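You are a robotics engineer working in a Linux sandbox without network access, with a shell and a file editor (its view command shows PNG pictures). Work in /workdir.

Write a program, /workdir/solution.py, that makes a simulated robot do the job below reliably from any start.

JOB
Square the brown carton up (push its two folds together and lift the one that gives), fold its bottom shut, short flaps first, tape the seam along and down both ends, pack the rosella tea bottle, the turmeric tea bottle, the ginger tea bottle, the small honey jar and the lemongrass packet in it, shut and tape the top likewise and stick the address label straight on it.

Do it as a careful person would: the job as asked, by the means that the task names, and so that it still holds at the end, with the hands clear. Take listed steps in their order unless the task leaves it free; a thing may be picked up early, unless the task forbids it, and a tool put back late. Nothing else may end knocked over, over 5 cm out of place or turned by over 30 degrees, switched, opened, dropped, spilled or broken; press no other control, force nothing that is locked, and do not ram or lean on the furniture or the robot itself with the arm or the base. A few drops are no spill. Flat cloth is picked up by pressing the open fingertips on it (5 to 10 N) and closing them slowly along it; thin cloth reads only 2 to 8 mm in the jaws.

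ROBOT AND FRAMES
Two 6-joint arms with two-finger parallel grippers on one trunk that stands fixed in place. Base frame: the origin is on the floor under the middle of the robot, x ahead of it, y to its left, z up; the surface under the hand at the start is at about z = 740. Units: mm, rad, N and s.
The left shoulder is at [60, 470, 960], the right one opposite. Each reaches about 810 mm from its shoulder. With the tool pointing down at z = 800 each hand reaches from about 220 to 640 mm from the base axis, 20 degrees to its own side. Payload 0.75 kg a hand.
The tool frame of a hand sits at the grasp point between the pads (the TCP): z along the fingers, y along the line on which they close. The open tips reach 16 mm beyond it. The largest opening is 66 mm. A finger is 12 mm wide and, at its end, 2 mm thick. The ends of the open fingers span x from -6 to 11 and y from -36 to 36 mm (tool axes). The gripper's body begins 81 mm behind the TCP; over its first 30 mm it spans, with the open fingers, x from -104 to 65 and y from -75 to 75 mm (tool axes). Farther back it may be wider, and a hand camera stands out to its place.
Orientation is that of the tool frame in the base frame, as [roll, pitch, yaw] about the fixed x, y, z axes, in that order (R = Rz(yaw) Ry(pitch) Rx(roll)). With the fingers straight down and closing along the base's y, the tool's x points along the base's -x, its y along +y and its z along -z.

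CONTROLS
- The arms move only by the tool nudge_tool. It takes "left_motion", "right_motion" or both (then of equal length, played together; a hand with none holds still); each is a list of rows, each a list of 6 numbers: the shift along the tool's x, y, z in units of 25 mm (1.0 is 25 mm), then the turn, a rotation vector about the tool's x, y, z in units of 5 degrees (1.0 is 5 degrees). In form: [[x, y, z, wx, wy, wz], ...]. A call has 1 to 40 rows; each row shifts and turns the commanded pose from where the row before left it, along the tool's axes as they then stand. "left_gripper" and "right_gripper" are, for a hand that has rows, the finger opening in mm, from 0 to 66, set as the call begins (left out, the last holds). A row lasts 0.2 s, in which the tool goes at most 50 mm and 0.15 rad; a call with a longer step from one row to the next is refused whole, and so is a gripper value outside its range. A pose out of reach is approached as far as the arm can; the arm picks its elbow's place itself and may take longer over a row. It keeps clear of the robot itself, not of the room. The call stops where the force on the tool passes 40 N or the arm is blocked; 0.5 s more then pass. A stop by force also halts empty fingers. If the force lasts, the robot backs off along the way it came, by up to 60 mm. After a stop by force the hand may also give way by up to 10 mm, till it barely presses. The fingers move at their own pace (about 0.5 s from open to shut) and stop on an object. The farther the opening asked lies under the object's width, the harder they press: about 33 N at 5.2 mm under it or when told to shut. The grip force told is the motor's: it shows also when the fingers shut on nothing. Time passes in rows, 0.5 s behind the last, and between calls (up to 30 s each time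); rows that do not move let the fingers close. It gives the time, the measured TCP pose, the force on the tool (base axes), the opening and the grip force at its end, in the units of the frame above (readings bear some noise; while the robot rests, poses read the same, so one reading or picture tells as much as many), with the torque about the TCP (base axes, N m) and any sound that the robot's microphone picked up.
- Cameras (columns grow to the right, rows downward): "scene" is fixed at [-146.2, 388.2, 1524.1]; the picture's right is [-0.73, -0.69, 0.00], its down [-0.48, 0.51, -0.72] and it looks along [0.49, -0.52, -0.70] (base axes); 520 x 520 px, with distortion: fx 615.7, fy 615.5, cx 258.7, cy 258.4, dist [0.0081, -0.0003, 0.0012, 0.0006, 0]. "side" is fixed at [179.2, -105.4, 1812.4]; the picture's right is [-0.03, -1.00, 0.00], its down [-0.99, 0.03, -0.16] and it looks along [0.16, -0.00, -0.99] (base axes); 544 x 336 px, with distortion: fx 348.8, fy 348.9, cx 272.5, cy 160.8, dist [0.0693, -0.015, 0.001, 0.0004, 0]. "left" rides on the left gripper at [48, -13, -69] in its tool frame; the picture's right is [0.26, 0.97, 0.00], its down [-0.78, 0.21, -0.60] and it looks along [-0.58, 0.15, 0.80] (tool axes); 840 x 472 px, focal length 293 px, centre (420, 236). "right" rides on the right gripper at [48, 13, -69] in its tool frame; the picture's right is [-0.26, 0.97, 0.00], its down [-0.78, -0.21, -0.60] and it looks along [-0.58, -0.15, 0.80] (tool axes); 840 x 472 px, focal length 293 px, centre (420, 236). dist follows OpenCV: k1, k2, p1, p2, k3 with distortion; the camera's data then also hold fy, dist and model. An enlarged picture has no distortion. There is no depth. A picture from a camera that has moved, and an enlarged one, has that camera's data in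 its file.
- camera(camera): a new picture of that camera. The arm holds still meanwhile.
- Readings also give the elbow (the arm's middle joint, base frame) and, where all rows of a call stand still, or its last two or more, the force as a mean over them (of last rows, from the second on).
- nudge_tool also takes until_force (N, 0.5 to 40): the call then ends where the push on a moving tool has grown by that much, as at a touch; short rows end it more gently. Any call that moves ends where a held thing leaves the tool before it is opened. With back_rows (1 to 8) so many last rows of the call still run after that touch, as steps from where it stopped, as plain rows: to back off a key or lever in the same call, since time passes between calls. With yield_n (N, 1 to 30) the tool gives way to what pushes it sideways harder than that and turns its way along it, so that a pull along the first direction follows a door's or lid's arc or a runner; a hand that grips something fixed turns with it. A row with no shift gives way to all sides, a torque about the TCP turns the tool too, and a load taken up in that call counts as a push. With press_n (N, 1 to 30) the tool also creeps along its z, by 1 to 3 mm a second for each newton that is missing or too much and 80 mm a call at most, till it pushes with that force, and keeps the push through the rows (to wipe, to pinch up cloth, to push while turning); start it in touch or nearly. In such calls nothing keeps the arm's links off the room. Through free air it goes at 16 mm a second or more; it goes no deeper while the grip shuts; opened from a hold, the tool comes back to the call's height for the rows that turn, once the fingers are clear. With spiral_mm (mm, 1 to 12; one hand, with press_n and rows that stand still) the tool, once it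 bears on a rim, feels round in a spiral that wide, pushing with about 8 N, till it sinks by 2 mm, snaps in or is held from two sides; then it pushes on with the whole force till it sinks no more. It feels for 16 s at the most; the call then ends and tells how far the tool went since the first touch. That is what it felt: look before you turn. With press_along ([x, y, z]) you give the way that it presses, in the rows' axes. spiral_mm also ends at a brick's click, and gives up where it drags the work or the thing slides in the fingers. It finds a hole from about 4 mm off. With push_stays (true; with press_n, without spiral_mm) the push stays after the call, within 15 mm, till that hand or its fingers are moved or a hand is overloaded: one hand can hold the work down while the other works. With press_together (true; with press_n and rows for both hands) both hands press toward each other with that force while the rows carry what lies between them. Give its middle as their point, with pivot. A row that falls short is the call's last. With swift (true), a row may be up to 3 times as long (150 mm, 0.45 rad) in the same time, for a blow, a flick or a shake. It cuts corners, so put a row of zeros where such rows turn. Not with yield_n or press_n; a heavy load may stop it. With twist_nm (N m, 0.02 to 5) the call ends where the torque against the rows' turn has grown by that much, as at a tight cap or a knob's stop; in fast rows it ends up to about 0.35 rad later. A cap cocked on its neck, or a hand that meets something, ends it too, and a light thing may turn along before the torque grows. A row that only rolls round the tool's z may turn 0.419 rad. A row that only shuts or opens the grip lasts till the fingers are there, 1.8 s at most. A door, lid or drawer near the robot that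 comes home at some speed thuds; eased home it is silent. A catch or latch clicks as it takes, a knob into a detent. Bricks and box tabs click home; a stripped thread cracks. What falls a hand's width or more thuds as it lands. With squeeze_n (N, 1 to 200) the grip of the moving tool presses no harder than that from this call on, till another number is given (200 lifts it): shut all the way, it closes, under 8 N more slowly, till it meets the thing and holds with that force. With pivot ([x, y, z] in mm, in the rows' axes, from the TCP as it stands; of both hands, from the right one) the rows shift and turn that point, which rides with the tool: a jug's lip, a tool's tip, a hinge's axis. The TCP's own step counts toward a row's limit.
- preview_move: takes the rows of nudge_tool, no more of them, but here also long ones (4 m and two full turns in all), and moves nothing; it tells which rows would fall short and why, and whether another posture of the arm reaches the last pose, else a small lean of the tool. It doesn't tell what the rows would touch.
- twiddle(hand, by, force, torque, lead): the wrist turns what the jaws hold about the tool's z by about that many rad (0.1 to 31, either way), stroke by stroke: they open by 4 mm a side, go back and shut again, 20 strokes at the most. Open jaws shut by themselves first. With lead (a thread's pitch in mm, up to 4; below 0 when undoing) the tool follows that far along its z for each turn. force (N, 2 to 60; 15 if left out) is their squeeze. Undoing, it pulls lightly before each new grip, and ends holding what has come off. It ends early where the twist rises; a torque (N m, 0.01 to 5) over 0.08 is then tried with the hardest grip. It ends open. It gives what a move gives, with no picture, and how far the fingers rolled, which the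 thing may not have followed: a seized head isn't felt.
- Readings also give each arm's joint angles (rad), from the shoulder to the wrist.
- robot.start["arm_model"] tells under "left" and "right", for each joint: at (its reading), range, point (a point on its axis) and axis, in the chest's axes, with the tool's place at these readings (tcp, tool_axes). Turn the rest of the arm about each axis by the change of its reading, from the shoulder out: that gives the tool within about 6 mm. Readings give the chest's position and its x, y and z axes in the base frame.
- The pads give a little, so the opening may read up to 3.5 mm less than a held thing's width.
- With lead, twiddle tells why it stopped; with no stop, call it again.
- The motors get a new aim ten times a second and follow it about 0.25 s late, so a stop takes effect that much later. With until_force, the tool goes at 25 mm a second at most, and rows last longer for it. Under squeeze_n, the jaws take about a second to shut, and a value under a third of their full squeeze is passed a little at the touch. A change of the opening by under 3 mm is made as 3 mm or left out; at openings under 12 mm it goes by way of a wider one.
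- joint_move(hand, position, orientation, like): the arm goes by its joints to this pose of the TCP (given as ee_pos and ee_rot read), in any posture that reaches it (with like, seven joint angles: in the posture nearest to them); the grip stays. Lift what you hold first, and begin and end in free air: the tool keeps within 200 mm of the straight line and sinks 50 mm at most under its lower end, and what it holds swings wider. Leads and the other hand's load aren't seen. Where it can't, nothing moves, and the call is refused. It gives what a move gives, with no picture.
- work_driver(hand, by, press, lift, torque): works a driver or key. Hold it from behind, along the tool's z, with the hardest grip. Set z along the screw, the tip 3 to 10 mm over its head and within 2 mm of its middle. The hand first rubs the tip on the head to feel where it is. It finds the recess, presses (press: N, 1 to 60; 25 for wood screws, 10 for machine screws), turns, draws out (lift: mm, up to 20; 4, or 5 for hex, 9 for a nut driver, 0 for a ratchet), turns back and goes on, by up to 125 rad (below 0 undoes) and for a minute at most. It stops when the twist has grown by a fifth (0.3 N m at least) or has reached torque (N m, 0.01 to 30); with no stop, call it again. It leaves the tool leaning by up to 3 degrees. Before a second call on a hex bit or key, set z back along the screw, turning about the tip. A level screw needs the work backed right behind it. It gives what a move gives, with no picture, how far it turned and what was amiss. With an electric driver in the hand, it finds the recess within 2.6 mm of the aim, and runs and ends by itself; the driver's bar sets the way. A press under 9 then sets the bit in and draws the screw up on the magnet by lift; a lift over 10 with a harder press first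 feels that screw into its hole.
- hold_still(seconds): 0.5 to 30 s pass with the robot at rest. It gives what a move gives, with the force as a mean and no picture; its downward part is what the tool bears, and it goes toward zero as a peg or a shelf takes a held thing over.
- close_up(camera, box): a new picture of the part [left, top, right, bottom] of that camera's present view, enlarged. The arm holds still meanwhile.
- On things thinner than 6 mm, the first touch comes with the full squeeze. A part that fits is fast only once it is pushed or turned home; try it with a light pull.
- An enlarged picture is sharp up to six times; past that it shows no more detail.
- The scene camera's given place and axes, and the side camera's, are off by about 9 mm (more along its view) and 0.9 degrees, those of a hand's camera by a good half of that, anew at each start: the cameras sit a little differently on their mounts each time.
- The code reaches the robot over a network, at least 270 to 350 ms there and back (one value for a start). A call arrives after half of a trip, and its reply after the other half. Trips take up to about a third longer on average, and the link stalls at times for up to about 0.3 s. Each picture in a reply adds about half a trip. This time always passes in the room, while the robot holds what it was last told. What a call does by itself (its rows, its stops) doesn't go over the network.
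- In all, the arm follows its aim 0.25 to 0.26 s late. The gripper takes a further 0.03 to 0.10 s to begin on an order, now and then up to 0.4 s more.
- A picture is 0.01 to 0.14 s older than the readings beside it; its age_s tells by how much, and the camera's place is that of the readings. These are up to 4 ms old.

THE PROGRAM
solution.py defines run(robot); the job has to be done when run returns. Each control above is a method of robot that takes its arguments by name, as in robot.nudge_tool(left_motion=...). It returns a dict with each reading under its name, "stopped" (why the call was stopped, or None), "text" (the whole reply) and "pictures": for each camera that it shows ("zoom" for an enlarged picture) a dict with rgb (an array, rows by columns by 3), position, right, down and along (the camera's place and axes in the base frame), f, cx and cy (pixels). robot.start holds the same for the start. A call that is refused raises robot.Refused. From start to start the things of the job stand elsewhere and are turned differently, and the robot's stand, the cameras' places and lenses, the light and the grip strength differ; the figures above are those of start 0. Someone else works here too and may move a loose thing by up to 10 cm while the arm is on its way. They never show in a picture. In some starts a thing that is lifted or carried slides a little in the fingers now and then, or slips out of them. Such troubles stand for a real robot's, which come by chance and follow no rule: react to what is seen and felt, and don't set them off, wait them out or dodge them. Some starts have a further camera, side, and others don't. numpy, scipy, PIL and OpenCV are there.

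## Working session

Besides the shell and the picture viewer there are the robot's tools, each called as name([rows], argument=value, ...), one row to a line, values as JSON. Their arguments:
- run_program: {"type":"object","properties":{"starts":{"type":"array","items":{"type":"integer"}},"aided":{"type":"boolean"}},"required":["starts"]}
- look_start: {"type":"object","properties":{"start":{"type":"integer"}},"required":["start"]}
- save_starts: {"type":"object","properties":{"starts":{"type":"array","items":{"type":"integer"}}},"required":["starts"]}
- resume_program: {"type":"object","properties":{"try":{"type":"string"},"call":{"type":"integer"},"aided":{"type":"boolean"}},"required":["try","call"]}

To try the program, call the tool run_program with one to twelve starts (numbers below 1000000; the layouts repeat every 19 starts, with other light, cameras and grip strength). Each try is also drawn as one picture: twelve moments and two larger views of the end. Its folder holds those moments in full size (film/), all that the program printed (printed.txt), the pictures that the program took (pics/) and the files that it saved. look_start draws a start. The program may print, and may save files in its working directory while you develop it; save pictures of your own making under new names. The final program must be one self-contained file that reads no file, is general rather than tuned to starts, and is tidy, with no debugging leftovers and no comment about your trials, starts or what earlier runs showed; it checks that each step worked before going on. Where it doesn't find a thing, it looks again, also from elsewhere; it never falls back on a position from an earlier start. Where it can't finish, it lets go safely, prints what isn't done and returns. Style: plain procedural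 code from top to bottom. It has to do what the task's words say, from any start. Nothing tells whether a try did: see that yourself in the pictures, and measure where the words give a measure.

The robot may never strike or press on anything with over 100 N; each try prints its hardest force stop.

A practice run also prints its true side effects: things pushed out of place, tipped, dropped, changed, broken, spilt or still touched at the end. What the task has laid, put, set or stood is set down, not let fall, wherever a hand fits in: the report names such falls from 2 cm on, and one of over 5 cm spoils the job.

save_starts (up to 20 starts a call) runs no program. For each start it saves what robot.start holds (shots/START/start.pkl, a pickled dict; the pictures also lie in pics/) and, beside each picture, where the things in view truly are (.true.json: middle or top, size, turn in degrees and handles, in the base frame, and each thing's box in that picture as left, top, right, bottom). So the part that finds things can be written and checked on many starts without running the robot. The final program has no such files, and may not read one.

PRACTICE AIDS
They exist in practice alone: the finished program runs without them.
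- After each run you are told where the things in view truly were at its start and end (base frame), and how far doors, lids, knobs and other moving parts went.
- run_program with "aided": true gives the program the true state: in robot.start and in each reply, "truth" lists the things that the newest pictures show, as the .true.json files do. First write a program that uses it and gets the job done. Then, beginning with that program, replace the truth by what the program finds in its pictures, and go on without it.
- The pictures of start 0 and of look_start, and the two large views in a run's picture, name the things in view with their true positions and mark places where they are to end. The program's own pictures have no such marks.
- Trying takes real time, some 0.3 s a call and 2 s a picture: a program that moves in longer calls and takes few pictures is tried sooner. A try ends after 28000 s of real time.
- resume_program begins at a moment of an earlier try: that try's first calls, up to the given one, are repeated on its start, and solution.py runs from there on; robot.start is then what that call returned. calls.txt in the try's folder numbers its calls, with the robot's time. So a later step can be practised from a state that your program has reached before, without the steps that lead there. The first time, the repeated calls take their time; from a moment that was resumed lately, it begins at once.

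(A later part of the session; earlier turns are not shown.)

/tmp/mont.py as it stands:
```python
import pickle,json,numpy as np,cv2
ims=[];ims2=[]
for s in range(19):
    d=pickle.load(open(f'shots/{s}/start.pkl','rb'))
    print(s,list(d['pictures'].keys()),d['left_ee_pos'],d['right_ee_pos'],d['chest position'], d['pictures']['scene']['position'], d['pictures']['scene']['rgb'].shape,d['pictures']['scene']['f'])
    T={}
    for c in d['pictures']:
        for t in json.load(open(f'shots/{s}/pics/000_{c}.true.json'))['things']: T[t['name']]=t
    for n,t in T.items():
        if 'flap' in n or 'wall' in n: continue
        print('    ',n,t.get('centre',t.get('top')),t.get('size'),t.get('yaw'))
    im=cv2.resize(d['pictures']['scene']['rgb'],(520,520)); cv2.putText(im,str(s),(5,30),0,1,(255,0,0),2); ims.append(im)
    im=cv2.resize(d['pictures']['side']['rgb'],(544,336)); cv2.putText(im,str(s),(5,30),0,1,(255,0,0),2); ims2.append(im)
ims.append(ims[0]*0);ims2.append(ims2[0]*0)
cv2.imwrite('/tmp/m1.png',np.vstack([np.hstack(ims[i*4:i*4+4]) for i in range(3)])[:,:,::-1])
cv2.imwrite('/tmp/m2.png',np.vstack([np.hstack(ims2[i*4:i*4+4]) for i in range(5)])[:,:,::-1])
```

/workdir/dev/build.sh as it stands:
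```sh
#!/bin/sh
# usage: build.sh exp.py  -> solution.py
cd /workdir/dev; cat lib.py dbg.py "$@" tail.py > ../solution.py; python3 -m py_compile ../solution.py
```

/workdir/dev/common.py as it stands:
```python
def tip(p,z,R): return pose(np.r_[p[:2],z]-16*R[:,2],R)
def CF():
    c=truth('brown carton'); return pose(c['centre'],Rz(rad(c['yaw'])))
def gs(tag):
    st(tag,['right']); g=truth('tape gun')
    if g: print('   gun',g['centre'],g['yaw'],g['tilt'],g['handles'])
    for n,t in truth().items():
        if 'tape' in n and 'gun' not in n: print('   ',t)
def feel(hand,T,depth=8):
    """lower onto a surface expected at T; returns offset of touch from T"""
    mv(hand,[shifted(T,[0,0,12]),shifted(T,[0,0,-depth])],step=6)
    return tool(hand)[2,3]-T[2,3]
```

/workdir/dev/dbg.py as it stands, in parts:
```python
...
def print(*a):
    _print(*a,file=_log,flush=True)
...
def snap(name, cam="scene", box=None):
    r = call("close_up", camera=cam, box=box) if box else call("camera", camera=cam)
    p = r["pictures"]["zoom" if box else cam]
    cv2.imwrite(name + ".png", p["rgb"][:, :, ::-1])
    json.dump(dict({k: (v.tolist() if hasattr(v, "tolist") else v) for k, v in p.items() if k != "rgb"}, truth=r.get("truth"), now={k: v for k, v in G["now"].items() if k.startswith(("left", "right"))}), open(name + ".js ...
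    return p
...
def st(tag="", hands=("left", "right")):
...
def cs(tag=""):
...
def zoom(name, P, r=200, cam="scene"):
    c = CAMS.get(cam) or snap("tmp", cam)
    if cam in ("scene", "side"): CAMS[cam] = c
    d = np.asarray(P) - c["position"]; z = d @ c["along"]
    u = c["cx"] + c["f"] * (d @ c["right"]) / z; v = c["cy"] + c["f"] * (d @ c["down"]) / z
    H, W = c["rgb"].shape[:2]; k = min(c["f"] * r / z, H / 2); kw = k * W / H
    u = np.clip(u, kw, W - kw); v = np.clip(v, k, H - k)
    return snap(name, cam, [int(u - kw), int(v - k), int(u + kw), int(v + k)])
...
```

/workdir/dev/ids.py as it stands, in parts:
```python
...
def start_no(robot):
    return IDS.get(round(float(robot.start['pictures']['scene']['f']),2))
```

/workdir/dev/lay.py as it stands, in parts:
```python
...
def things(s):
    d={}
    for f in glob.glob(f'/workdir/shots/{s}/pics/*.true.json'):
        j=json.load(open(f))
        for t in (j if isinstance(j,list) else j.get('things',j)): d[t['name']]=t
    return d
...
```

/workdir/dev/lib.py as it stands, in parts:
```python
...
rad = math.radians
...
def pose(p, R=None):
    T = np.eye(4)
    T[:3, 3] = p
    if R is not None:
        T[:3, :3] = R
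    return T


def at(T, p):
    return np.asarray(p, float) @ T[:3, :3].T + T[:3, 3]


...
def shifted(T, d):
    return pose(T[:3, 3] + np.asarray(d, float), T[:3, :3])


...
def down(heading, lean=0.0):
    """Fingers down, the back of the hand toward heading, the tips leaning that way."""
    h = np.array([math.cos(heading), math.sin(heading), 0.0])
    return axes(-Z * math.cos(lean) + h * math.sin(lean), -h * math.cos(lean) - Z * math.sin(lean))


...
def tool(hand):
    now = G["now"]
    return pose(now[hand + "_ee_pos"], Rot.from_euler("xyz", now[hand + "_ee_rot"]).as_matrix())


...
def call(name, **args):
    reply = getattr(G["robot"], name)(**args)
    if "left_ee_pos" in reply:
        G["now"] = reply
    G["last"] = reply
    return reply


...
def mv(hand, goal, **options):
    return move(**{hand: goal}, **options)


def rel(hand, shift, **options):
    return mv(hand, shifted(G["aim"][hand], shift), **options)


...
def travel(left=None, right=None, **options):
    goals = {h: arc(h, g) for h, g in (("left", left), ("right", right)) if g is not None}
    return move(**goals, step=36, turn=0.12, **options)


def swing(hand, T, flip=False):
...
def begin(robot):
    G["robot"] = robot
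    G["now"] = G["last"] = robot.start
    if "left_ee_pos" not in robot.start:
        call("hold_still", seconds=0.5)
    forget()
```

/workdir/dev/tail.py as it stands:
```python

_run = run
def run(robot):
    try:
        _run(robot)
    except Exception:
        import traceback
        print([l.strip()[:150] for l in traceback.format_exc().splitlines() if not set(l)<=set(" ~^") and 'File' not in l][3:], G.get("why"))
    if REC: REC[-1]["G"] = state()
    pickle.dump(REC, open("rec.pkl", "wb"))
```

```bash
cd /workdir/dev; cat e7.py; cat ids.py | head -50; cat log; cat mont.py; cat vis0.py; ls ../runs; cat ../shots/0/pics/*scene*.true.json | head -150
```

```text
def exact():
    swing('left',pose([330,150,950],down(rad(-60)))); swing('right',pose([350,-300,950],down(rad(60))))
    C=CF()
    RL=down(rad(-90),rad(15)); RR=down(rad(90),rad(20))
    travel(left=tip(at(C,[-122,0,0]),870,RL),right=tip(at(C,[277,0,0]),790,RR),grip=50); st('over')
    mv('left',tip(at(C,[-122,0,0]),741,RL),step=10,push=[0,0,-15]); st('l',['left'])
    T=tip(at(C,[277,0,0]),741.5,RR); dz=feel('right',T,5); st('touch',['right'])
    for hover in (6.5,8,5):
        C=CF()
        mv('right',tip(at(C,[275,0,0]),741.5+dz+hover,RR),step=6); st('hov',['right'])
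        rel('right',[0,12,0],step=4); st('in',['right'])
        e=T[2,3]+dz+hover-tool('right')[2,3]
        mv('right',tip(at(C,[246,0,0]),741.5+dz+hover+e,RR),step=4,push=[0,3,0]); st('in',['right']); cs()
        snap(f'r{hover}','right',[300,120,540,255])
        rel('right',[0,0,0],push=[0,15,0],rest=2); st('push'); cs()
        rel('right',[0,0,15],push=[0,22,0],step=3); st('lift'); cs()
        rel('right',[0,0,5],push=[0,30,0],step=2); st('lift'); cs()
        if truth('left wall')['now']>4: break
        rel('right',[0,0,-18],push=[0,3,0],step=5); rel('right',[0,-35,0],step=8)
    zoom('z1',at(C,[75,0,30]),220); cs()
def sandwich():
    swing('left',pose([330,150,950],down(rad(-60)))); swing('right',pose([350,-300,950],down(rad(60))))
    R=down(0)
    travel(right=tip(at(CF(),[50,0,0]),790,R),grip=66)
    mv('right',tip(at(CF(),[50,0,0]),752,R),step=10,push=[0,0,-10]); rel('right',[50,30,0],step=10,push=[0,0,-10]); st('drag',['right']); rel('right',[0,0,70])
    C=CF()
    RL=down(rad(-80),rad(30)); RR=down(rad(90),rad(12))
    travel(left=tip(at(C,[20,-20,0]),850,RL),right=tip(at(C,[274,-124,0]),790,RR),grip={'left':66,'right':0})
    mv('left',tip(at(C,[20,-20,0]),753,RL),step=10,push=[0,0,-22]); st('l',['left'])
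    T=tip(at(C,[274,-124,0]),741,RR); dz=feel('right',T,5); st('touch',['right'])
    mv('right',tip(at(C,[272,-124,0]),741+dz+2.5,RR),step=6); st('hov',['right'])
    mv('right',tip(at(C,[259,-124,0]),741+dz+2.5,RR),step=4,push=[0,6,0]); st('in',['right'])
    cs(); snap('r0','right',[300,120,540,255])
    T0=G['aim']['right']
    for a in (5,10,20,35,50,65):
        mv('right',shifted(T0,[62*(1-math.cos(rad(a))),0,62*math.sin(rad(a))]),step=5,push=[0,8,0]); st(f'a{a}',['right']); cs()
    zoom('z1',at(C,[160,-60,30]),180); cs()
    rel('right',[0,-35,0],step=10); cs('released')
    call('hold_still',seconds=5); zoom('z2',at(C,[160,-60,30]),180); cs()
def gun_test():
    R=down(0)
    travel(left=pose([330,200,950],R),right=pose([400,-520,950],R),grip=66)
    snap('g0','right')
    g=truth('tape gun')
    T=pose(g['centre'],Rz(rad(g['yaw'])))
    R=down(rad(g['yaw']))
    p=at(T,[-105,-17,0])
    swing('right',pose(p+[0,0,70],R))
    mv('right',pose(p,R),step=10); st('at',['right'])
    rel('right',[0,0,0],grip=0,rest=4)
    nose=at(T,[153,-17,-29]); ax=T[:3,1]
    mv('right',[pose(nose+rotv(ax,rad(a))@(p-nose),R) for a in range(10,71,10)],step=15)
    G['load']['right']=(4.5,[0,0,125])
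    rel('right',[0,0,80],step=15)
    z=G['aim']['right'][2,3]
    mv('right',pose([363,-160,z],down(0,rad(16))),step=20,rest=4)
    mv('right',pose([363,-160,z],down(0)),step=20,rest=2); snap('tmp'); gs('over')
    lean=truth('tape gun')['tilt']-90
    mv('right',pose([363,-160,z],down(0,rad(lean))),step=20,rest=2); gs('level')
    W=pose([280,40,920],down(rad(-80),rad(55))); travel(left=W)
    dz=906-truth('tape gun')['centre'][2]
    F=[0,0,-8]
    rel('right',[0,0,dz],step=5,push=F); gs('press')
    rel('right',[0,-50,0],step=5,push=F); gs('roll')
    zoom(f'h1',[363,-220,800],150)
    P=at(G['aim']['right'],[0,0,246])+[0,-33,0]
    def pitch(a,d=(0,0,0),push=F):
        nonlocal P
        T0=G['aim']['right']; n=8
        mv('right',[pose(P+np.array(d)*k/n+Rx(rad(a*k/n))@(T0[:3,3]-P),Rx(rad(a*k/n))@T0[:3,:3]) for k in range(1,n+1)],step=12,push=push); P=P+d
    pitch(40); gs('lean'); pitch(0,(0,-50,0)); gs('roll'); zoom(f'h2',[363,-240,800],150); snap('i2','left',[300,20,600,190])
    pitch(-40); pitch(0,(0,-30,0)); pitch(-20); gs('lean-'); pitch(0,(0,-50,0)); gs('roll'); zoom(f'h3',[363,-280,800],150); snap('i3','left',[300,20,600,190])
    pitch(20,(0,-40,40),None); zoom(f'h4',[363,-280,800],150); gs('up'); cs()
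def run(robot):
    n=start_no(robot)
    begin(robot)
    {14:exact,33:sandwich,6:gun_test}[n]()
IDS={625.4: 3, 602.1: 33, 517.6: 8, 457.1: 5, 694.8: 4, 424.5: 63, 613.4: 71, 421.5: 9, 451.6: 2, 423.5: 90, 547.0: 11, 435.0: 25, 455.0: 13, 419.7: 6, 685.0: 14, 603.9: 52, 409.0: 7, 615.7: 0, 508.1: 44, 467.2: 10, 587.8: 18, 539.6: 15, 470.9: 12, 422.1: 16, 497.9: 1}
def start_no(robot):
    return IDS.get(round(float(robot.start['pictures']['scene']['f']),2))
#!/bin/sh
# log [run|-] [start]
r=$1; [ -z "$r" -o "$r" = - ] && r=$(ls /workdir/runs | sort -n | tail -1 | cut -d_ -f1)
for d in /workdir/runs/$(printf %03d $(expr $r + 0))_start${2:-*}; do echo "## $d"; cat $d/log.txt | sed 's/  */ /g; s/\[ /[/g; s/ \]/]/g'; done
#!/usr/bin/env python3
"""mont.py [-c cols] [-w width] [-r run] names... -> /tmp/a.png ; name[:l,t,r,b]"""
import sys,glob,cv2,numpy as np,argparse,os
ap=argparse.ArgumentParser(); ap.add_argument('-c',type=int,default=3); ap.add_argument('-w',type=int,default=500); ap.add_argument('-r',default=None); ap.add_argument('-s',default=None); ap.add_argument('-o',default='/tmp/a.png'); ap.add_argument('n',nargs='*')
a=ap.parse_args()
runs=sorted(glob.glob('/workdir/runs/*'),key=lambda p:int(os.path.basename(p).split('_')[0]))
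num=lambda r:int(os.path.basename(r).split('_')[0])
n0=num(runs[-1]) if a.r is None else int(a.r)
ds=[r for r in runs if num(r)==n0 and (a.s is None or r.endswith('start'+a.s))]; d=ds
ims=[]
for n in a.n or ['*']:
    n,_,box=n.partition(':')
    for f in sorted(glob.glob(n) if n.startswith('/') else sum((glob.glob(f'{d}/{n}.png') for d in ds),[])):
        if f.endswith('film.png') and n=='*': continue
        im=cv2.imread(f)
        if box:
            l,t,r,b=map(int,box.split(',')); im=im[t:b,l:r]
        im=cv2.resize(im,(a.w,round(im.shape[0]*a.w/im.shape[1])),interpolation=cv2.INTER_AREA if im.shape[1]>a.w else cv2.INTER_CUBIC)
        cv2.putText(im,(f.split('start')[-1].split('/')[0]+' ' if len(ds)>1 else '')+os.path.basename(f)[:-4],(4,18),0,.6,(255,255,0),2); ims.append(im)
rows=[]
for i in range(0,len(ims),a.c):
    r=ims[i:i+a.c]; h=max(x.shape[0] for x in r)
    r=[np.pad(x,((0,h-x.shape[0]),(0,0),(0,0))) for x in r]+[np.zeros((h,a.w,3),np.uint8)]*(min(a.c,len(ims))-len(r))
    rows.append(np.hstack(r))
cv2.imwrite(a.o,np.vstack(rows)); print(d,len(ims))
import json,numpy as np,cv2,sys
from lib import *
def load(f):
    p=json.load(open(f+'.json')); p['rgb']=cv2.imread(f+'.png')[:,:,::-1]
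    for k in('position','right','down','along'): p[k]=np.array(p[k])
    return p
def project(p,P):
    d=np.asarray(P,float)-p['position']; z=d@p['along']; x=d@p['right']/z; y=d@p['down']/z
    if 'dist' in p:
        k1,k2,p1,p2,k3=p['dist']; r=x*x+y*y; s=1+r*(k1+r*(k2+r*k3))
        x,y=x*s+2*p1*x*y+p2*(r+2*x*x),y*s+p1*(r+2*y*y)+2*p2*x*y
    return np.stack([p['cx']+p['f']*x,p['cy']+p.get('fy',p['f'])*y],-1)
def rect(p,T,xs,ys,s=2,grid=20):
    x,y=np.meshgrid(np.arange(xs[0],xs[1],1/s),np.arange(ys[1],ys[0],-1/s))
    uv=project(p,at(T,np.stack([x,y,0*x],-1))).astype(np.float32)
    im=cv2.remap(np.ascontiguousarray(p['rgb']),uv[...,0],uv[...,1],cv2.INTER_CUBIC)
    if grid:
        o=im.copy()
        for g in range(int(np.ceil(xs[0]/grid))*grid,int(xs[1]),grid):
            u=int((g-xs[0])*s); cv2.line(o,(u,0),(u,9999),(255,255,255),1); cv2.putText(im,str(g),(u+1,10),0,.33,(0,0,0)) ; cv2.putText(o,str(g),(u+1,10),0,.33,(0,0,0))
        for g in range(int(np.ceil(ys[0]/grid))*grid,int(ys[1]),grid):
            v=int((ys[1]-g)*s); cv2.line(o,(0,v),(9999,v),(255,255,255),1); cv2.putText(im,str(g),(1,v-1),0,.33,(0,0,0)); cv2.putText(o,str(g),(1,v-1),0,.33,(0,0,0))
        im=cv2.addWeighted(im,.7,o,.3,0)
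    return im
002_start1
003_start1
004_start3
005_start14
006_start14
007_start14
008_start14
009_start14
010_start14
011_start14
012_start14
013_start14
014_start14
014_start6
015_start14
015_start6
017_start14
017_start33
017_start6
018_start14
018_start33
018_start6
019_start14
019_start33
019_start6
{"time_s": 0.0, "things": [{"name": "brown carton", "centre": [363.0, -175.0, 742.0], "size": [220.0, 131.0, 4.0], "yaw": -90.0, "tilt": 0, "foot_top_z": [740.0, 743.0], "box": [191, 275, 309, 312]}, {"name": "rosella tea bottle", "centre": [433.0, 181.0, 795.0], "size": [39.0, 39.0, 111.0], "yaw": -143.0, "tilt": 0, "foot_top_z": [740.0, 851.0], "box": [43, 317, 83, 381]}, {"name": "brown carton inside", "top": [303.0, -175.0, 818.0], "size": [208.0, 138.0], "yaw": -90.0}, {"name": "turmeric tea bottle", "centre": [262.0, -6.0, 795.0], "size": [39.0, 39.0, 111.0], "yaw": -8.0, "tilt": 0, "foot_top_z": [740.0, 851.0], "box": [222, 307, 250, 371]}, {"name": "ginger tea bottle", "centre": [250.0, 204.0, 795.0], "size": [39.0, 39.0, 111.0], "yaw": -158.0, "tilt": 0, "foot_top_z": [740.0, 851.0], "box": [111, 405, 149, 472]}, {"name": "small honey jar", "centre": [338.0, 15.0, 772.0], "size": [50.0, 50.0, 64.0], "yaw": -98.0, "tilt": 0, "foot_top_z": [740.0, 804.0], "box": [175, 305, 209, 353]}, {"name": "lemongrass packet", "centre": [336.0, 215.0, 770.0], "size": [80.0, 45.0, 60.0], "yaw": 102.0, "tilt": 0, "foot_top_z": [740.0, 800.0], "box": [49, 374, 119, 455]}, {"name": "address label", "centre": [478.0, 75.0, 815.0], "size": [76.0, 114.0, 0.0], "yaw": -90.0, "tilt": 0, "foot_top_z": [814.0, 816.0], "box": [70, 255, 143, 319]}, {"name": "label feeder", "centre": [504.0, 75.0, 777.0], "size": [120.0, 118.0, 75.0], "yaw": -90.0, "tilt": 0, "foot_top_z": [740.0, 815.0], "box":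 [39, 243, 146, 345]}, {"name": "brown carton left bottom flap", "centre": [263.0, -140.0, 748.0], "handles": [[233.0, -164.0, 749.0]], "moves": "turns", "axis": [0.0, -1.0, 0.03], "pivot": [301.0, -140.0, 748.0], "now": 0.0, "shut_open": [90.0, 0.0], "box": [247, 274, 338, 349]}, {"name": "brown carton left wall", "centre": [363.0, -140.0, 748.0], "moves": "turns", "axis": [-1.0, 0.0, 0.0], "pivot": [363.0, -215.0, 749.0], "now": 2.0, "shut_open": [90.0, 0.0], "box": [193, 240, 305, 322]}, {"name": "brown carton front bottom flap", "centre": [259.0, -175.0, 742.0], "handles": [[229.0, -139.0, 742.0]], "moves": "turns", "axis": [0.0, 1.0, 0.0], "pivot": [297.0, -175.0, 742.0], "now": 0.0, "shut_open": [90.0, 0.0], "box": [249, 275, 364, 352]}, {"name": "brown carton left top flap", "centre": [463.0, -140.0, 748.0], "handles": [[493.0, -140.0, 748.0]], "moves": "turns", "axis": [0.0, 1.0, -0.03], "pivot": [425.0, -140.0, 748.0], "now": 0.0, "shut_open": [90.0, 0.0], "box": [165, 222, 251, 284]}, {"name": "brown carton front top flap", "centre": [467.0, -175.0, 742.0], "handles": [[497.0, -175.0, 742.0]], "moves": "turns", "axis": [0.0, -1.0, 0.0], "pivot": [429.0, -175.0, 742.0], "now": 0.0, "shut_open": [90.0, 0.0], "box": [165, 222, 252, 284]}, {"name": "brown carton back wall", "centre": [363.0, -325.0, 751.0], "moves": "turns", "axis": [-1.0, 0.0, 0.0], "pivot": [363.0, -435.0, 749.0], "now": 178.0, "shut_open": [90.0, 0.0], "box": [251, 185, 381, 275]}, {"name": "brown carton back bottom flap", "centre": [259.0, -325.0, 751.0], "handles": [[229.0, -361.0, 751.0]], "moves": "turns", "axis": [0.0, -1.0, 0.0], "pivot": [297.0, -325.0, 751.0], "now": 0.0, "shut_open": [90.0, 0.0], "box": [308, 215, 412, 297]}]}
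```

View /workdir/start0/pics/000_scene.png

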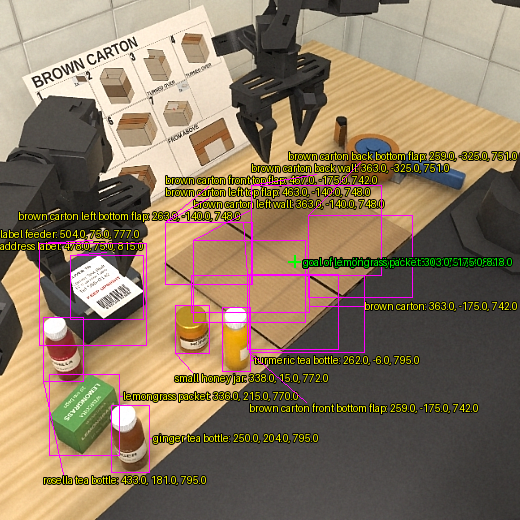

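```bash
cd /workdir/dev; cat lay.py; python3 - <<'E'
from lay import things
E
```

```text
import json,glob,numpy as np,cv2
from lib import *
from vis0 import *
def things(s):
    d={}
    for f in glob.glob(f'/workdir/shots/{s}/pics/*.true.json'):
        j=json.load(open(f))
        for t in (j if isinstance(j,list) else j.get('things',j)): d[t['name']]=t
    return d
if __name__=='__main__':
  ims=[]
  k=0.33
  for s in range(19):
    d=things(s)
    p=load(f'/workdir/shots/{s}/pics/000_side')
    # top-down, x up, y left
    T=pose([0,0,740],Rz(rad(-90)))
    im=rect(p,T,(-420,760),(100,860),k,0).copy()
    def px(P): return (int((-P[1]+420)*k),int((860-P[0])*k))
    def box(c,yaw,x0,x1,y0,y1,col):
        C=pose(c,Rz(rad(yaw))); cv2.polylines(im,[np.array([px(at(C,[x,y,0])) for x,y in((x0,y0),(x1,y0),(x1,y1),(x0,y1))])],True,col,1)
    for n,t in d.items():
        if n=='brown carton': box(t['centre'],t['yaw'],-110,260,-140,140,(255,255,0))
        elif 'carton' in n or 'size' not in t or 'centre' not in t: continue
        else: box(t['centre'],t['yaw'],-t['size'][0]/2,t['size'][0]/2,-t['size'][1]/2,t['size'][1]/2,(0,255,255) if 'gun' in n or 'label' in n else (255,0,255))
    cv2.putText(im,str(s),(3,14),0,.55,(255,0,0),2)
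    ims.append(im)
  ims.append(ims[0]*0)
  cv2.imwrite('/tmp/a.png',np.vstack([np.hstack(ims[i:i+4]) for i in range(0,20,4)])[:,:,::-1])
```

View /tmp/a.png

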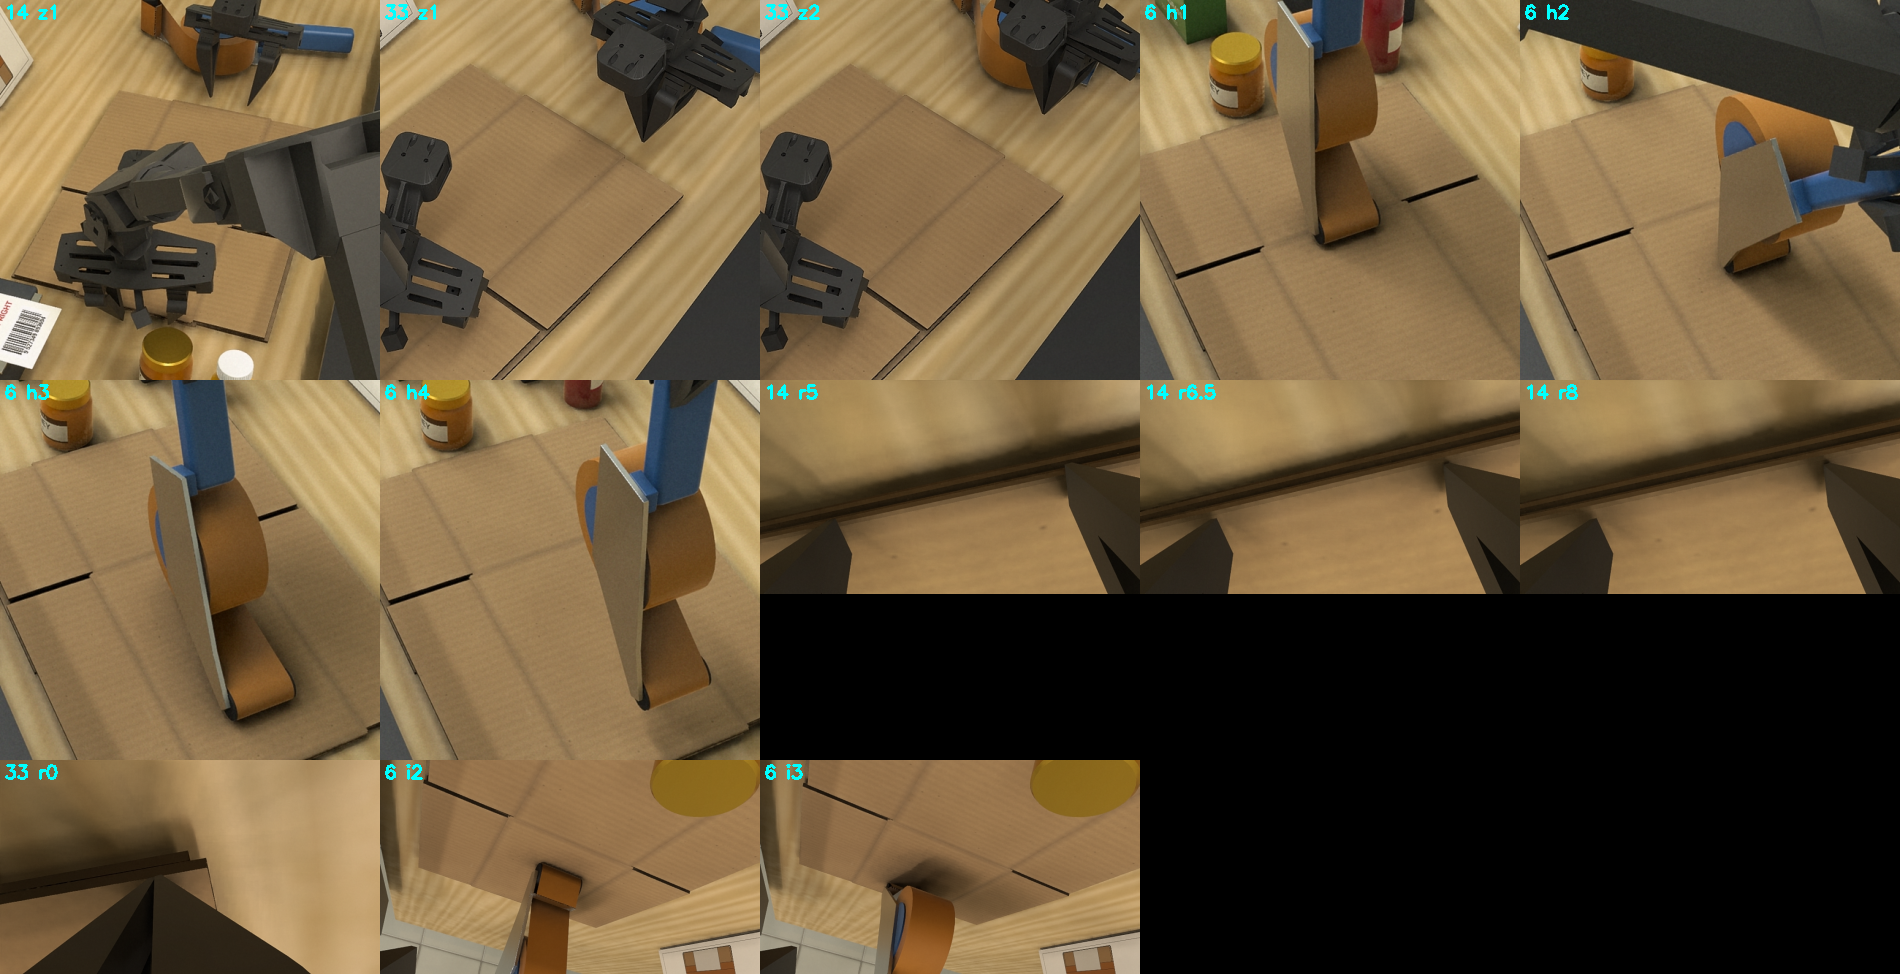

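```bash
cd /workdir/dev; python3 lay.py; python3 - <<'E'
from lay import things
for s in range(19):
    d=things(s); c=d['brown carton']; g=[t for n,t in d.items() if 'gun' in n]
    print(s,c['centre'],c['yaw'],g[0]['centre'] if g else None,g[0]['yaw'] if g else None,d['label feeder']['centre'],d['label feeder']['yaw'])
E
```

```text
0 [363.0, -175.0, 742.0] -90.0 None None [504.0, 75.0, 777.0] -90.0Traceback (most recent call last):
  File "<stdin>", line 3, in <module>
KeyError: 'brown carton'
```

View /tmp/a.png

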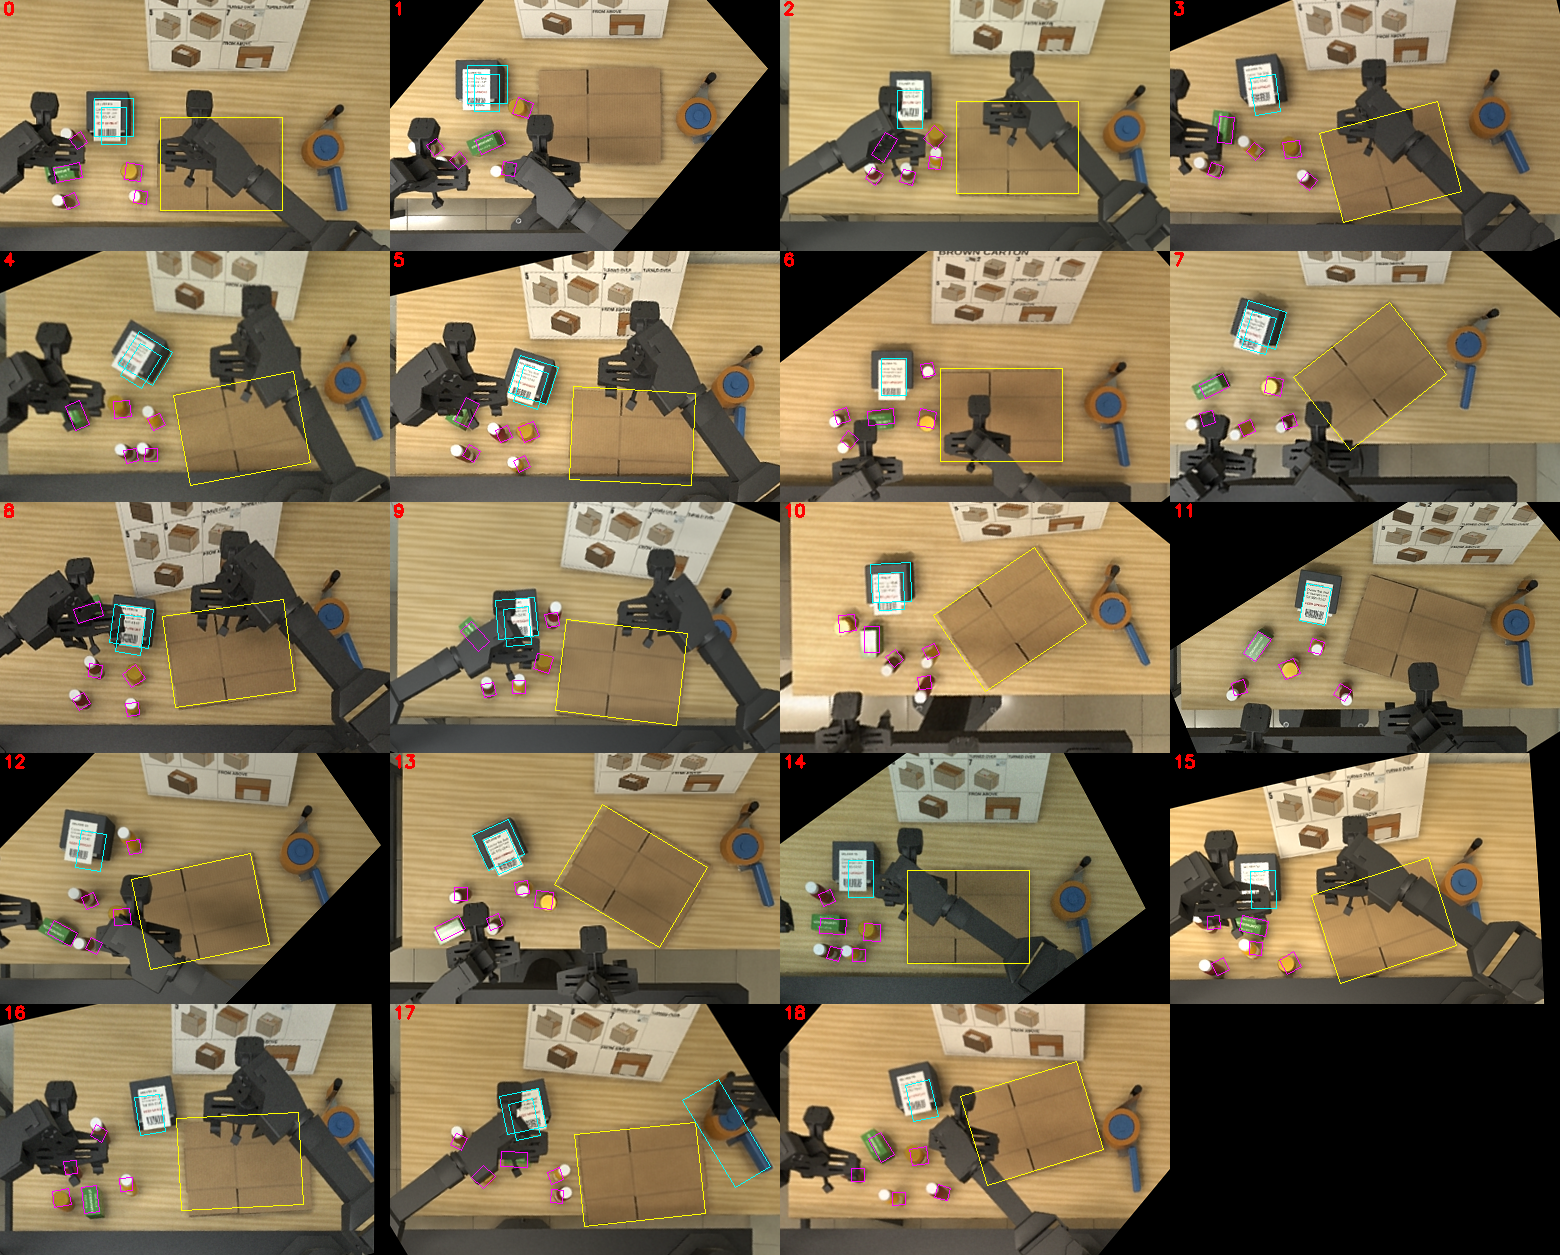

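```bash
cd /workdir/dev; cat >> common.py <<'E'
def touch(hand,T,depth=6,above=14):
    """Lower onto a surface expected at T; returns how far above T the tool came to rest."""
    mv(hand,shifted(T,[0,0,above]),step=15)
    mv(hand,shifted(T,[0,0,-depth]),step=3)
    return tool(hand)[2,3]-T[2,3]
def settle(hand,T,tol=1.0,mask=(1,1,1)):
    """Go to T and correct the aim by the readings; returns the aim's offset."""
    off=np.zeros(3)
    for _ in range(3):
        mv(hand,shifted(T,off),step=6)
        e=(T[:3,3]-tool(hand)[:3,3])*mask
        if np.abs(e).max()<tol: break
        off+=e
    return off
E
cat > e8.py <<'E'
def start2():
    swing('left',pose([330,150,950],down(rad(-60)))); swing('right',pose([350,-300,950],down(rad(30))))
def side_edge():
    start2(); C=CF()
    RL=down(rad(-88),rad(38)); RR=down(0)
    P=at(C,[0,-75,0])
    travel(left=tip(P,850,RL),right=tip(at(C,[272,-122,0]),790,RR),grip={'left':66,'right':0}); st('over')
    dz=touch('left',tip(P,753,RL),4); mv('left',tip(P,753+dz,RL),push=[0,0,-14],rest=2); st('l',['left'])
    T=tip(at(C,[272,-122,0]),740,RR); dz=touch('right',T); st('touch',['right'])
    off=settle('right',shifted(T,[0,0,dz+4])); st('hov',['right']); print(dz,off)
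    C=CF(); cs()
    off=off+[0,0,dz]
    def arcp(a,u,r=57): return shifted(tip(at(C,[u,-65.5-r*math.cos(rad(a)),0]),744+r*math.sin(rad(a)),RR),off)
    mv('right',arcp(0,250),step=3); st('in',['right']); cs()
    snap('r0','right',[300,120,540,255])
    for a in (6,12,20,35,50,70,90,110):
        mv('right',arcp(a,250),step=4); st(f'a{a}',['right']); cs()
        if a==35: zoom('z0',at(C,[160,-60,30]),180)
    zoom('z1',at(C,[160,-60,30]),180); cs()
    rel('right',[0,-35,0],step=10); cs('released')
    call('hold_still',seconds=5); zoom('z2',at(C,[160,-60,30]),180); cs()
def far_edge():
    start2(); C=CF()
    RL=down(rad(-88),rad(42)); RR=down(rad(90))
    P=at(C,[25,-25,0]); U=80
    travel(left=tip(P,850,RL),right=tip(at(C,[U,160,0]),790,RR),grip={'left':66,'right':0}); st('over')
    dz=touch('left',tip(P,753,RL),4); mv('left',tip(P,753+dz,RL),push=[0,0,-14],rest=2); st('l',['left'])
    T=tip(at(C,[U,160,0]),740,RR); dz=touch('right',T); st('touch',['right'])
    off=settle('right',shifted(T,[0,0,dz+4])); st('hov',['right']); print(dz,off)
    C=CF(); cs()
    off=off+[0,0,dz]
    def arcp(a,r=74): return shifted(tip(at(C,[U,65.5+r*math.cos(rad(a)),0]),744+r*math.sin(rad(a)),RR),off)
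    mv('right',arcp(0),step=3); st('in',['right']); cs()
    snap('r0','right',[300,120,540,255])
    for a,r in ((6,74),(12,73),(20,72),(30,68),(45,62),(70,55),(90,55),(110,55)):
        mv('right',arcp(a,r),step=4); st(f'a{a}',['right']); cs()
        if a==30: zoom('z0',at(C,[120,60,30]),180)
    zoom('z1',at(C,[120,60,30]),180); cs()
    mv('right',arcp(45,100),step=10); cs('released')
    call('hold_still',seconds=5); zoom('z2',at(C,[120,60,30]),180); cs()
def run(robot):
    n=start_no(robot)
    begin(robot)
    {14:side_edge,6:far_edge}[n]()
E
./build.sh ids.py common.py e8.py
```

```text
(no output)
```

run_program(starts=[14,6], aided=true)

```text
start 14: the program ran to its end; ended at 45 s after 26 calls; force stops 0; side effects: order carton left is still touched; picture: runs/020_start14/film.png
truly, at the start (base frame, mm): brown carton middle [363.0, -75.0, 742.0], turned -90.0 degrees; rosella tea bottle middle [421.0, 278.0, 795.0], turned 113.0 degrees; brown carton inside top [303.0, -75.0, 818.0], turned -90.0 degrees; turmeric tea bottle middle [247.0, 180.0, 795.0], turned -92.0 degrees; ginger tea bottle middle [251.0, 255.0, 795.0], turned -106.0 degrees; small honey jar middle [316.0, 140.0, 772.0], turned 88.0 degrees; lemongrass packet middle [334.0, 259.0, 770.0], turned 87.0 degrees; address label middle [478.0, 175.0, 815.0], turned -90.0 degrees; brown carton left wall middle [363.0, -40.0, 748.0], turned to 2.0 degrees (shut 90.0, open 0.0); brown carton left bottom flap middle [263.0, -40.0, 748.0], turned to 0.0 degrees (shut 90.0, open 0.0); brown carton front bottom flap middle [259.0, -75.0, 742.0], turned to 0.0 degrees (shut 90.0, open 0.0); brown carton left top flap middle [463.0, -40.0, 748.0], turned to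 0.0 degrees (shut 90.0, open 0.0); brown carton front top flap middle [467.0, -75.0, 742.0], turned to 0.0 degrees (shut 90.0, open 0.0); brown carton back wall middle [363.0, -225.0, 751.0], turned to 178.0 degrees (shut 90.0, open 0.0); brown carton back bottom flap middle [259.0, -225.0, 751.0], turned to 0.0 degrees (shut 90.0, open 0.0); brown carton back top flap middle [467.0, -225.0, 751.0], turned to 0.0 degrees (shut 90.0, open 0.0)
truly, at the end (base frame, mm): brown carton middle [366.0, -74.0, 742.0], turned -91.0 degrees; rosella tea bottle middle [421.0, 278.0, 795.0], turned 113.0 degrees; brown carton inside top [307.0, -73.0, 818.0], turned -91.0 degrees; turmeric tea bottle middle [247.0, 180.0, 795.0], turned -92.0 degrees; ginger tea bottle middle [251.0, 255.0, 795.0], turned -106.0 degrees; small honey jar middle [316.0, 140.0, 772.0], turned 88.0 degrees; lemongrass packet middle [334.0, 259.0, 770.0], turned 87.0 degrees; address label middle [478.0, 175.0, 815.0], turned -90.0 degrees; brown carton left bottom flap middle [267.0, -37.0, 748.0], turned to 0.0 degrees (shut 90.0, open 0.0); brown carton front bottom flap middle [262.0, -72.0, 742.0], turned to 0.0 degrees (shut 90.0, open 0.0); brown carton left wall middle [367.0, -39.0, 748.0], turned to 2.0 degrees (shut 90.0, open 0.0); brown carton right wall middle [361.0, -260.0, 744.0], turned to 2.0 degrees (shut 90.0, open 0.0); brown carton right bottom flap middle [262.0, -257.0, 744.0], turned to -0.1 degrees (shut 90.0, open 0.0); blue tape gun middle [372.0, -471.0, 769.0], turned 10.0 degrees; brown carton back wall middle [362.0, -224.0, 751.0], turned to 178.0 degrees (shut 90.0, open 0.0); brown carton back bottom flap middle [259.0, -222.0, 751.0], turned to -0.8 degrees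 (shut 90.0, open 0.0)
truly, parts that move: brown carton left wall turns from 90 (shut) to 0 (open) degrees: 2 at the start, 2 to 2 on the way, 2 at the end; brown carton left bottom flap turns from 90 (shut) to 0 (open) degrees: 0 at the start, 0 to 0 on the way, 0 at the end; brown carton front bottom flap turns from 90 (shut) to 0 (open) degrees: 0 at the start, 0 to 0 on the way, 0 at the end; brown carton left top flap turns from 90 (shut) to 0 (open) degrees: 0 at the start, 0 to 0 on the way, 0 at the end; brown carton front top flap turns from 90 (shut) to 0 (open) degrees: 0 at the start, 0 to 0 on the way, 0 at the end; brown carton back wall turns from 90 (shut) to 0 (open) degrees: 178 at the start, 178 to 178 on the way, 178 at the end; brown carton back bottom flap turns from 90 (shut) to 0 (open) degrees: 0 at the start, -2.2 to 0.6 on the way, -0.8 at the end; brown carton back top flap turns from 90 (shut) to 0 (open) degrees: 0 at the start, 0 to 0 on the way, 0 at the end

start 6: the program ran to its end; ended at 7 s after 3 calls; force stops 0; side effects: none; picture: runs/020_start6/film.png
truly, at the start (base frame, mm): brown carton middle [363.0, -175.0, 742.0], turned -90.0 degrees; rosella tea bottle middle [500.0, -28.0, 795.0], turned 103.0 degrees; brown carton inside top [303.0, -175.0, 818.0], turned -90.0 degrees; turmeric tea bottle middle [288.0, 209.0, 795.0], turned 49.0 degrees; ginger tea bottle middle [360.0, 232.0, 795.0], turned -72.0 degrees; small honey jar middle [352.0, -26.0, 772.0], turned -101.0 degrees; lemongrass packet middle [356.0, 114.0, 770.0], turned 95.0 degrees; address label middle [478.0, 75.0, 815.0], turned -90.0 degrees; brown carton left wall middle [363.0, -140.0, 748.0], turned to 2.0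 degrees (shut 90.0, open 0.0); brown carton left bottom flap middle [263.0, -140.0, 748.0], turned to 0.0 degrees (shut 90.0, open 0.0); brown carton front bottom flap middle [259.0, -175.0, 742.0], turned to 0.0 degrees (shut 90.0, open 0.0); brown carton left top flap middle [463.0, -140.0, 748.0], turned to 0.0 degrees (shut 90.0, open 0.0); brown carton front top flap middle [467.0, -175.0, 742.0], turned to 0.0 degrees (shut 90.0, open 0.0); brown carton back wall middle [363.0, -325.0, 751.0], turned to 178.0 degrees (shut 90.0, open 0.0); brown carton back bottom flap middle [259.0, -325.0, 751.0], turned to 0.0 degrees (shut 90.0, open 0.0); brown carton right wall middle [363.0, -360.0, 744.0], turned to 2.0 degrees (shut 90.0, open 0.0)
truly, at the end (base frame, mm): brown carton middle [363.0, -175.0, 742.0], turned -90.0 degrees; rosella tea bottle middle [500.0, -28.0, 795.0], turned 103.0 degrees; brown carton inside top [303.0, -175.0, 818.0], turned -90.0 degrees; turmeric tea bottle middle [288.0, 209.0, 795.0], turned 49.0 degrees; ginger tea bottle middle [360.0, 232.0, 795.0], turned -72.0 degrees; small honey jar middle [352.0, -26.0, 772.0], turned -101.0 degrees; lemongrass packet middle [356.0, 114.0, 770.0], turned 95.0 degrees; address label middle [478.0, 75.0, 815.0], turned -90.0 degrees; brown carton back top flap middle [467.0, -325.0, 751.0], turned to 0.0 degrees (shut 90.0, open 0.0); brown carton front top flap middle [467.0, -175.0, 742.0], turned to 0.0 degrees (shut 90.0, open 0.0); brown carton left wall middle [363.0, -140.0, 748.0], turned to 2.0 degrees (shut 90.0, open 0.0); brown carton right top flap middle [463.0, -360.0, 744.0], turned to -0.0 degrees (shut 90.0, open 0.0); brown carton left top flap middle [463.0, -140.0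, 748.0], turned to 0.0 degrees (shut 90.0, open 0.0); brown carton front bottom flap middle [259.0, -175.0, 742.0], turned to 0.0 degrees (shut 90.0, open 0.0); brown carton left bottom flap middle [263.0, -140.0, 748.0], turned to 0.0 degrees (shut 90.0, open 0.0); brown carton back wall middle [363.0, -325.0, 751.0], turned to 178.0 degrees (shut 90.0, open 0.0)
truly, parts that move: brown carton left wall turns from 90 (shut) to 0 (open) degrees: 2 at the start, 2 to 2 on the way, 2 at the end; brown carton left bottom flap turns from 90 (shut) to 0 (open) degrees: 0 at the start, 0 to 0 on the way, 0 at the end; brown carton front bottom flap turns from 90 (shut) to 0 (open) degrees: 0 at the start, 0 to 0 on the way, 0 at the end; brown carton left top flap turns from 90 (shut) to 0 (open) degrees: 0 at the start, 0 to 0 on the way, 0 at the end; brown carton front top flap turns from 90 (shut) to 0 (open) degrees: 0 at the start, 0 to 0 on the way, 0 at the end; brown carton back wall turns from 90 (shut) to 0 (open) degrees: 178 at the start, 178 to 178 on the way, 178 at the end; brown carton back bottom flap turns from 90 (shut) to 0 (open) degrees: 0 at the start, 0 to 0 on the way, 0 at the end; brown carton right wall turns from 90 (shut) to 0 (open) degrees: 2 at the start, 2 to 2 on the way, 2 at the end
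```

```bash
cd /workdir/dev; ./log; ./mont.py -c 4 -w 450 -s 14 'r0' 'z*'
```

```text
## /workdir/runs/020_start14
over t=7 |l [286 -64 862] e=[-1.2 1. -0.3] F=[-4 6 2] g=66 |r [241 -346 806] e=[0.2 0.5 0.1] F=[1 0 2] g=0
l t=13 |l [286 -66 764] e=[-1.4 -0.7 -0.4] F=[4 -9 7] g=66
touch t=17 |r [241 -347 756] e=[-0.1 0.1 6.1] F=[-5 -6 33] g=0
hov t=19 |r [241 -347 760] e=[0.1 1.2 1.8] F=[0 0 2] g=0
0.10000000000002274 [0.3 -0.9 -1.6]
 C=[364 -76 742] -90/0 lw=2
in t=22 |r [236 -336 760] e=[-5.3 -9.6 1.2] F=[-6 -14 13] g=0
 C=[366 -75 742] -91/0 bb=0.6 lw=2
a6 t=24 |r [236 -336 763] e=[-5.8 -8.8 -1.5] F=[-2 -6 -8] g=0
 C=[366 -75 742] -91/0 bb=-2.2 lw=2
a12 t=25 |r [242 -330 772] e=[-0.9 -2.6 1.3] F=[0 0 -6] g=0
 C=[366 -74 742] -91/0 bb=-0.8 lw=2
a20 t=26 |r [243 -328 780] e=[-1.8 -1.4 1.5] F=[-1 0 -5] g=0
 C=[366 -74 742] -91/0 bb=-0.8 lw=2
a35 t=28 |r [251 -328 793] e=[-1.2 -1.5 1.5] F=[0 1 -5] g=0
 C=[366 -74 742] -91/0 bb=-0.8 lw=2
a50 t=30 |r [260 -328 804] e=[-2. -1.3 1.3] F=[0 0 -6] g=0
 C=[366 -74 742] -91/0 bb=-0.8 lw=2
a70 t=32 |r [278 -329 814] e=[-1.3 -1.8 1.6] F=[0 1 -5] g=0
 C=[366 -74 742] -91/0 bb=-0.8 lw=2
a90 t=34 |r [297 -328 817] e=[-1.8 -0.7 1.7] F=[-4 -2 1] g=0
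 C=[366 -74 742] -91/0 bb=-0.8 lw=2
a110 t=36 |r [316 -327 814] e=[-2. 0. 1.6] F=[-5 -2 1] g=0
 C=[366 -74 742] -91/0 bb=-0.8 lw=2
 C=[366 -74 742] -91/0 bb=-0.8 lw=2
released C=[366 -74 742] -91/0 bb=-0.8 lw=2
 C=[366 -74 742] -91/0 bb=-0.8 lw=2
## /workdir/runs/020_start6
over t=7 |l [335 -191 862] e=[-2.9 -1.4 0.1] F=[-7 14 1] g=66 |r [522 -254 806] e=[-1.5 1. 0.3] F=[-7 -3 2] g=0
["dz=touch('left',tip(P,753,RL),4); mv('left',tip(P,753+dz,RL),push=[0,0,-14],rest=2); st('l',['left'])", 'mv(hand,shifted(T,[0,0,above]),step=15)', 'return move(**{hand: goal}, **options)', 'raise Trouble(f"the {h} hand cannot reach {np.round(poses[h][-1][:3, 3])}")', '<run_path>.Trouble: the left hand cannot reach [338. -189. 779.]'] (6, [1.09, 1.2, 0.62, 0.46, 0.7, -0.7], [1.09, 1.23, 0.61, 0.47, 0.68, -0.72])
['/workdir/runs/020_start14'] 4
```

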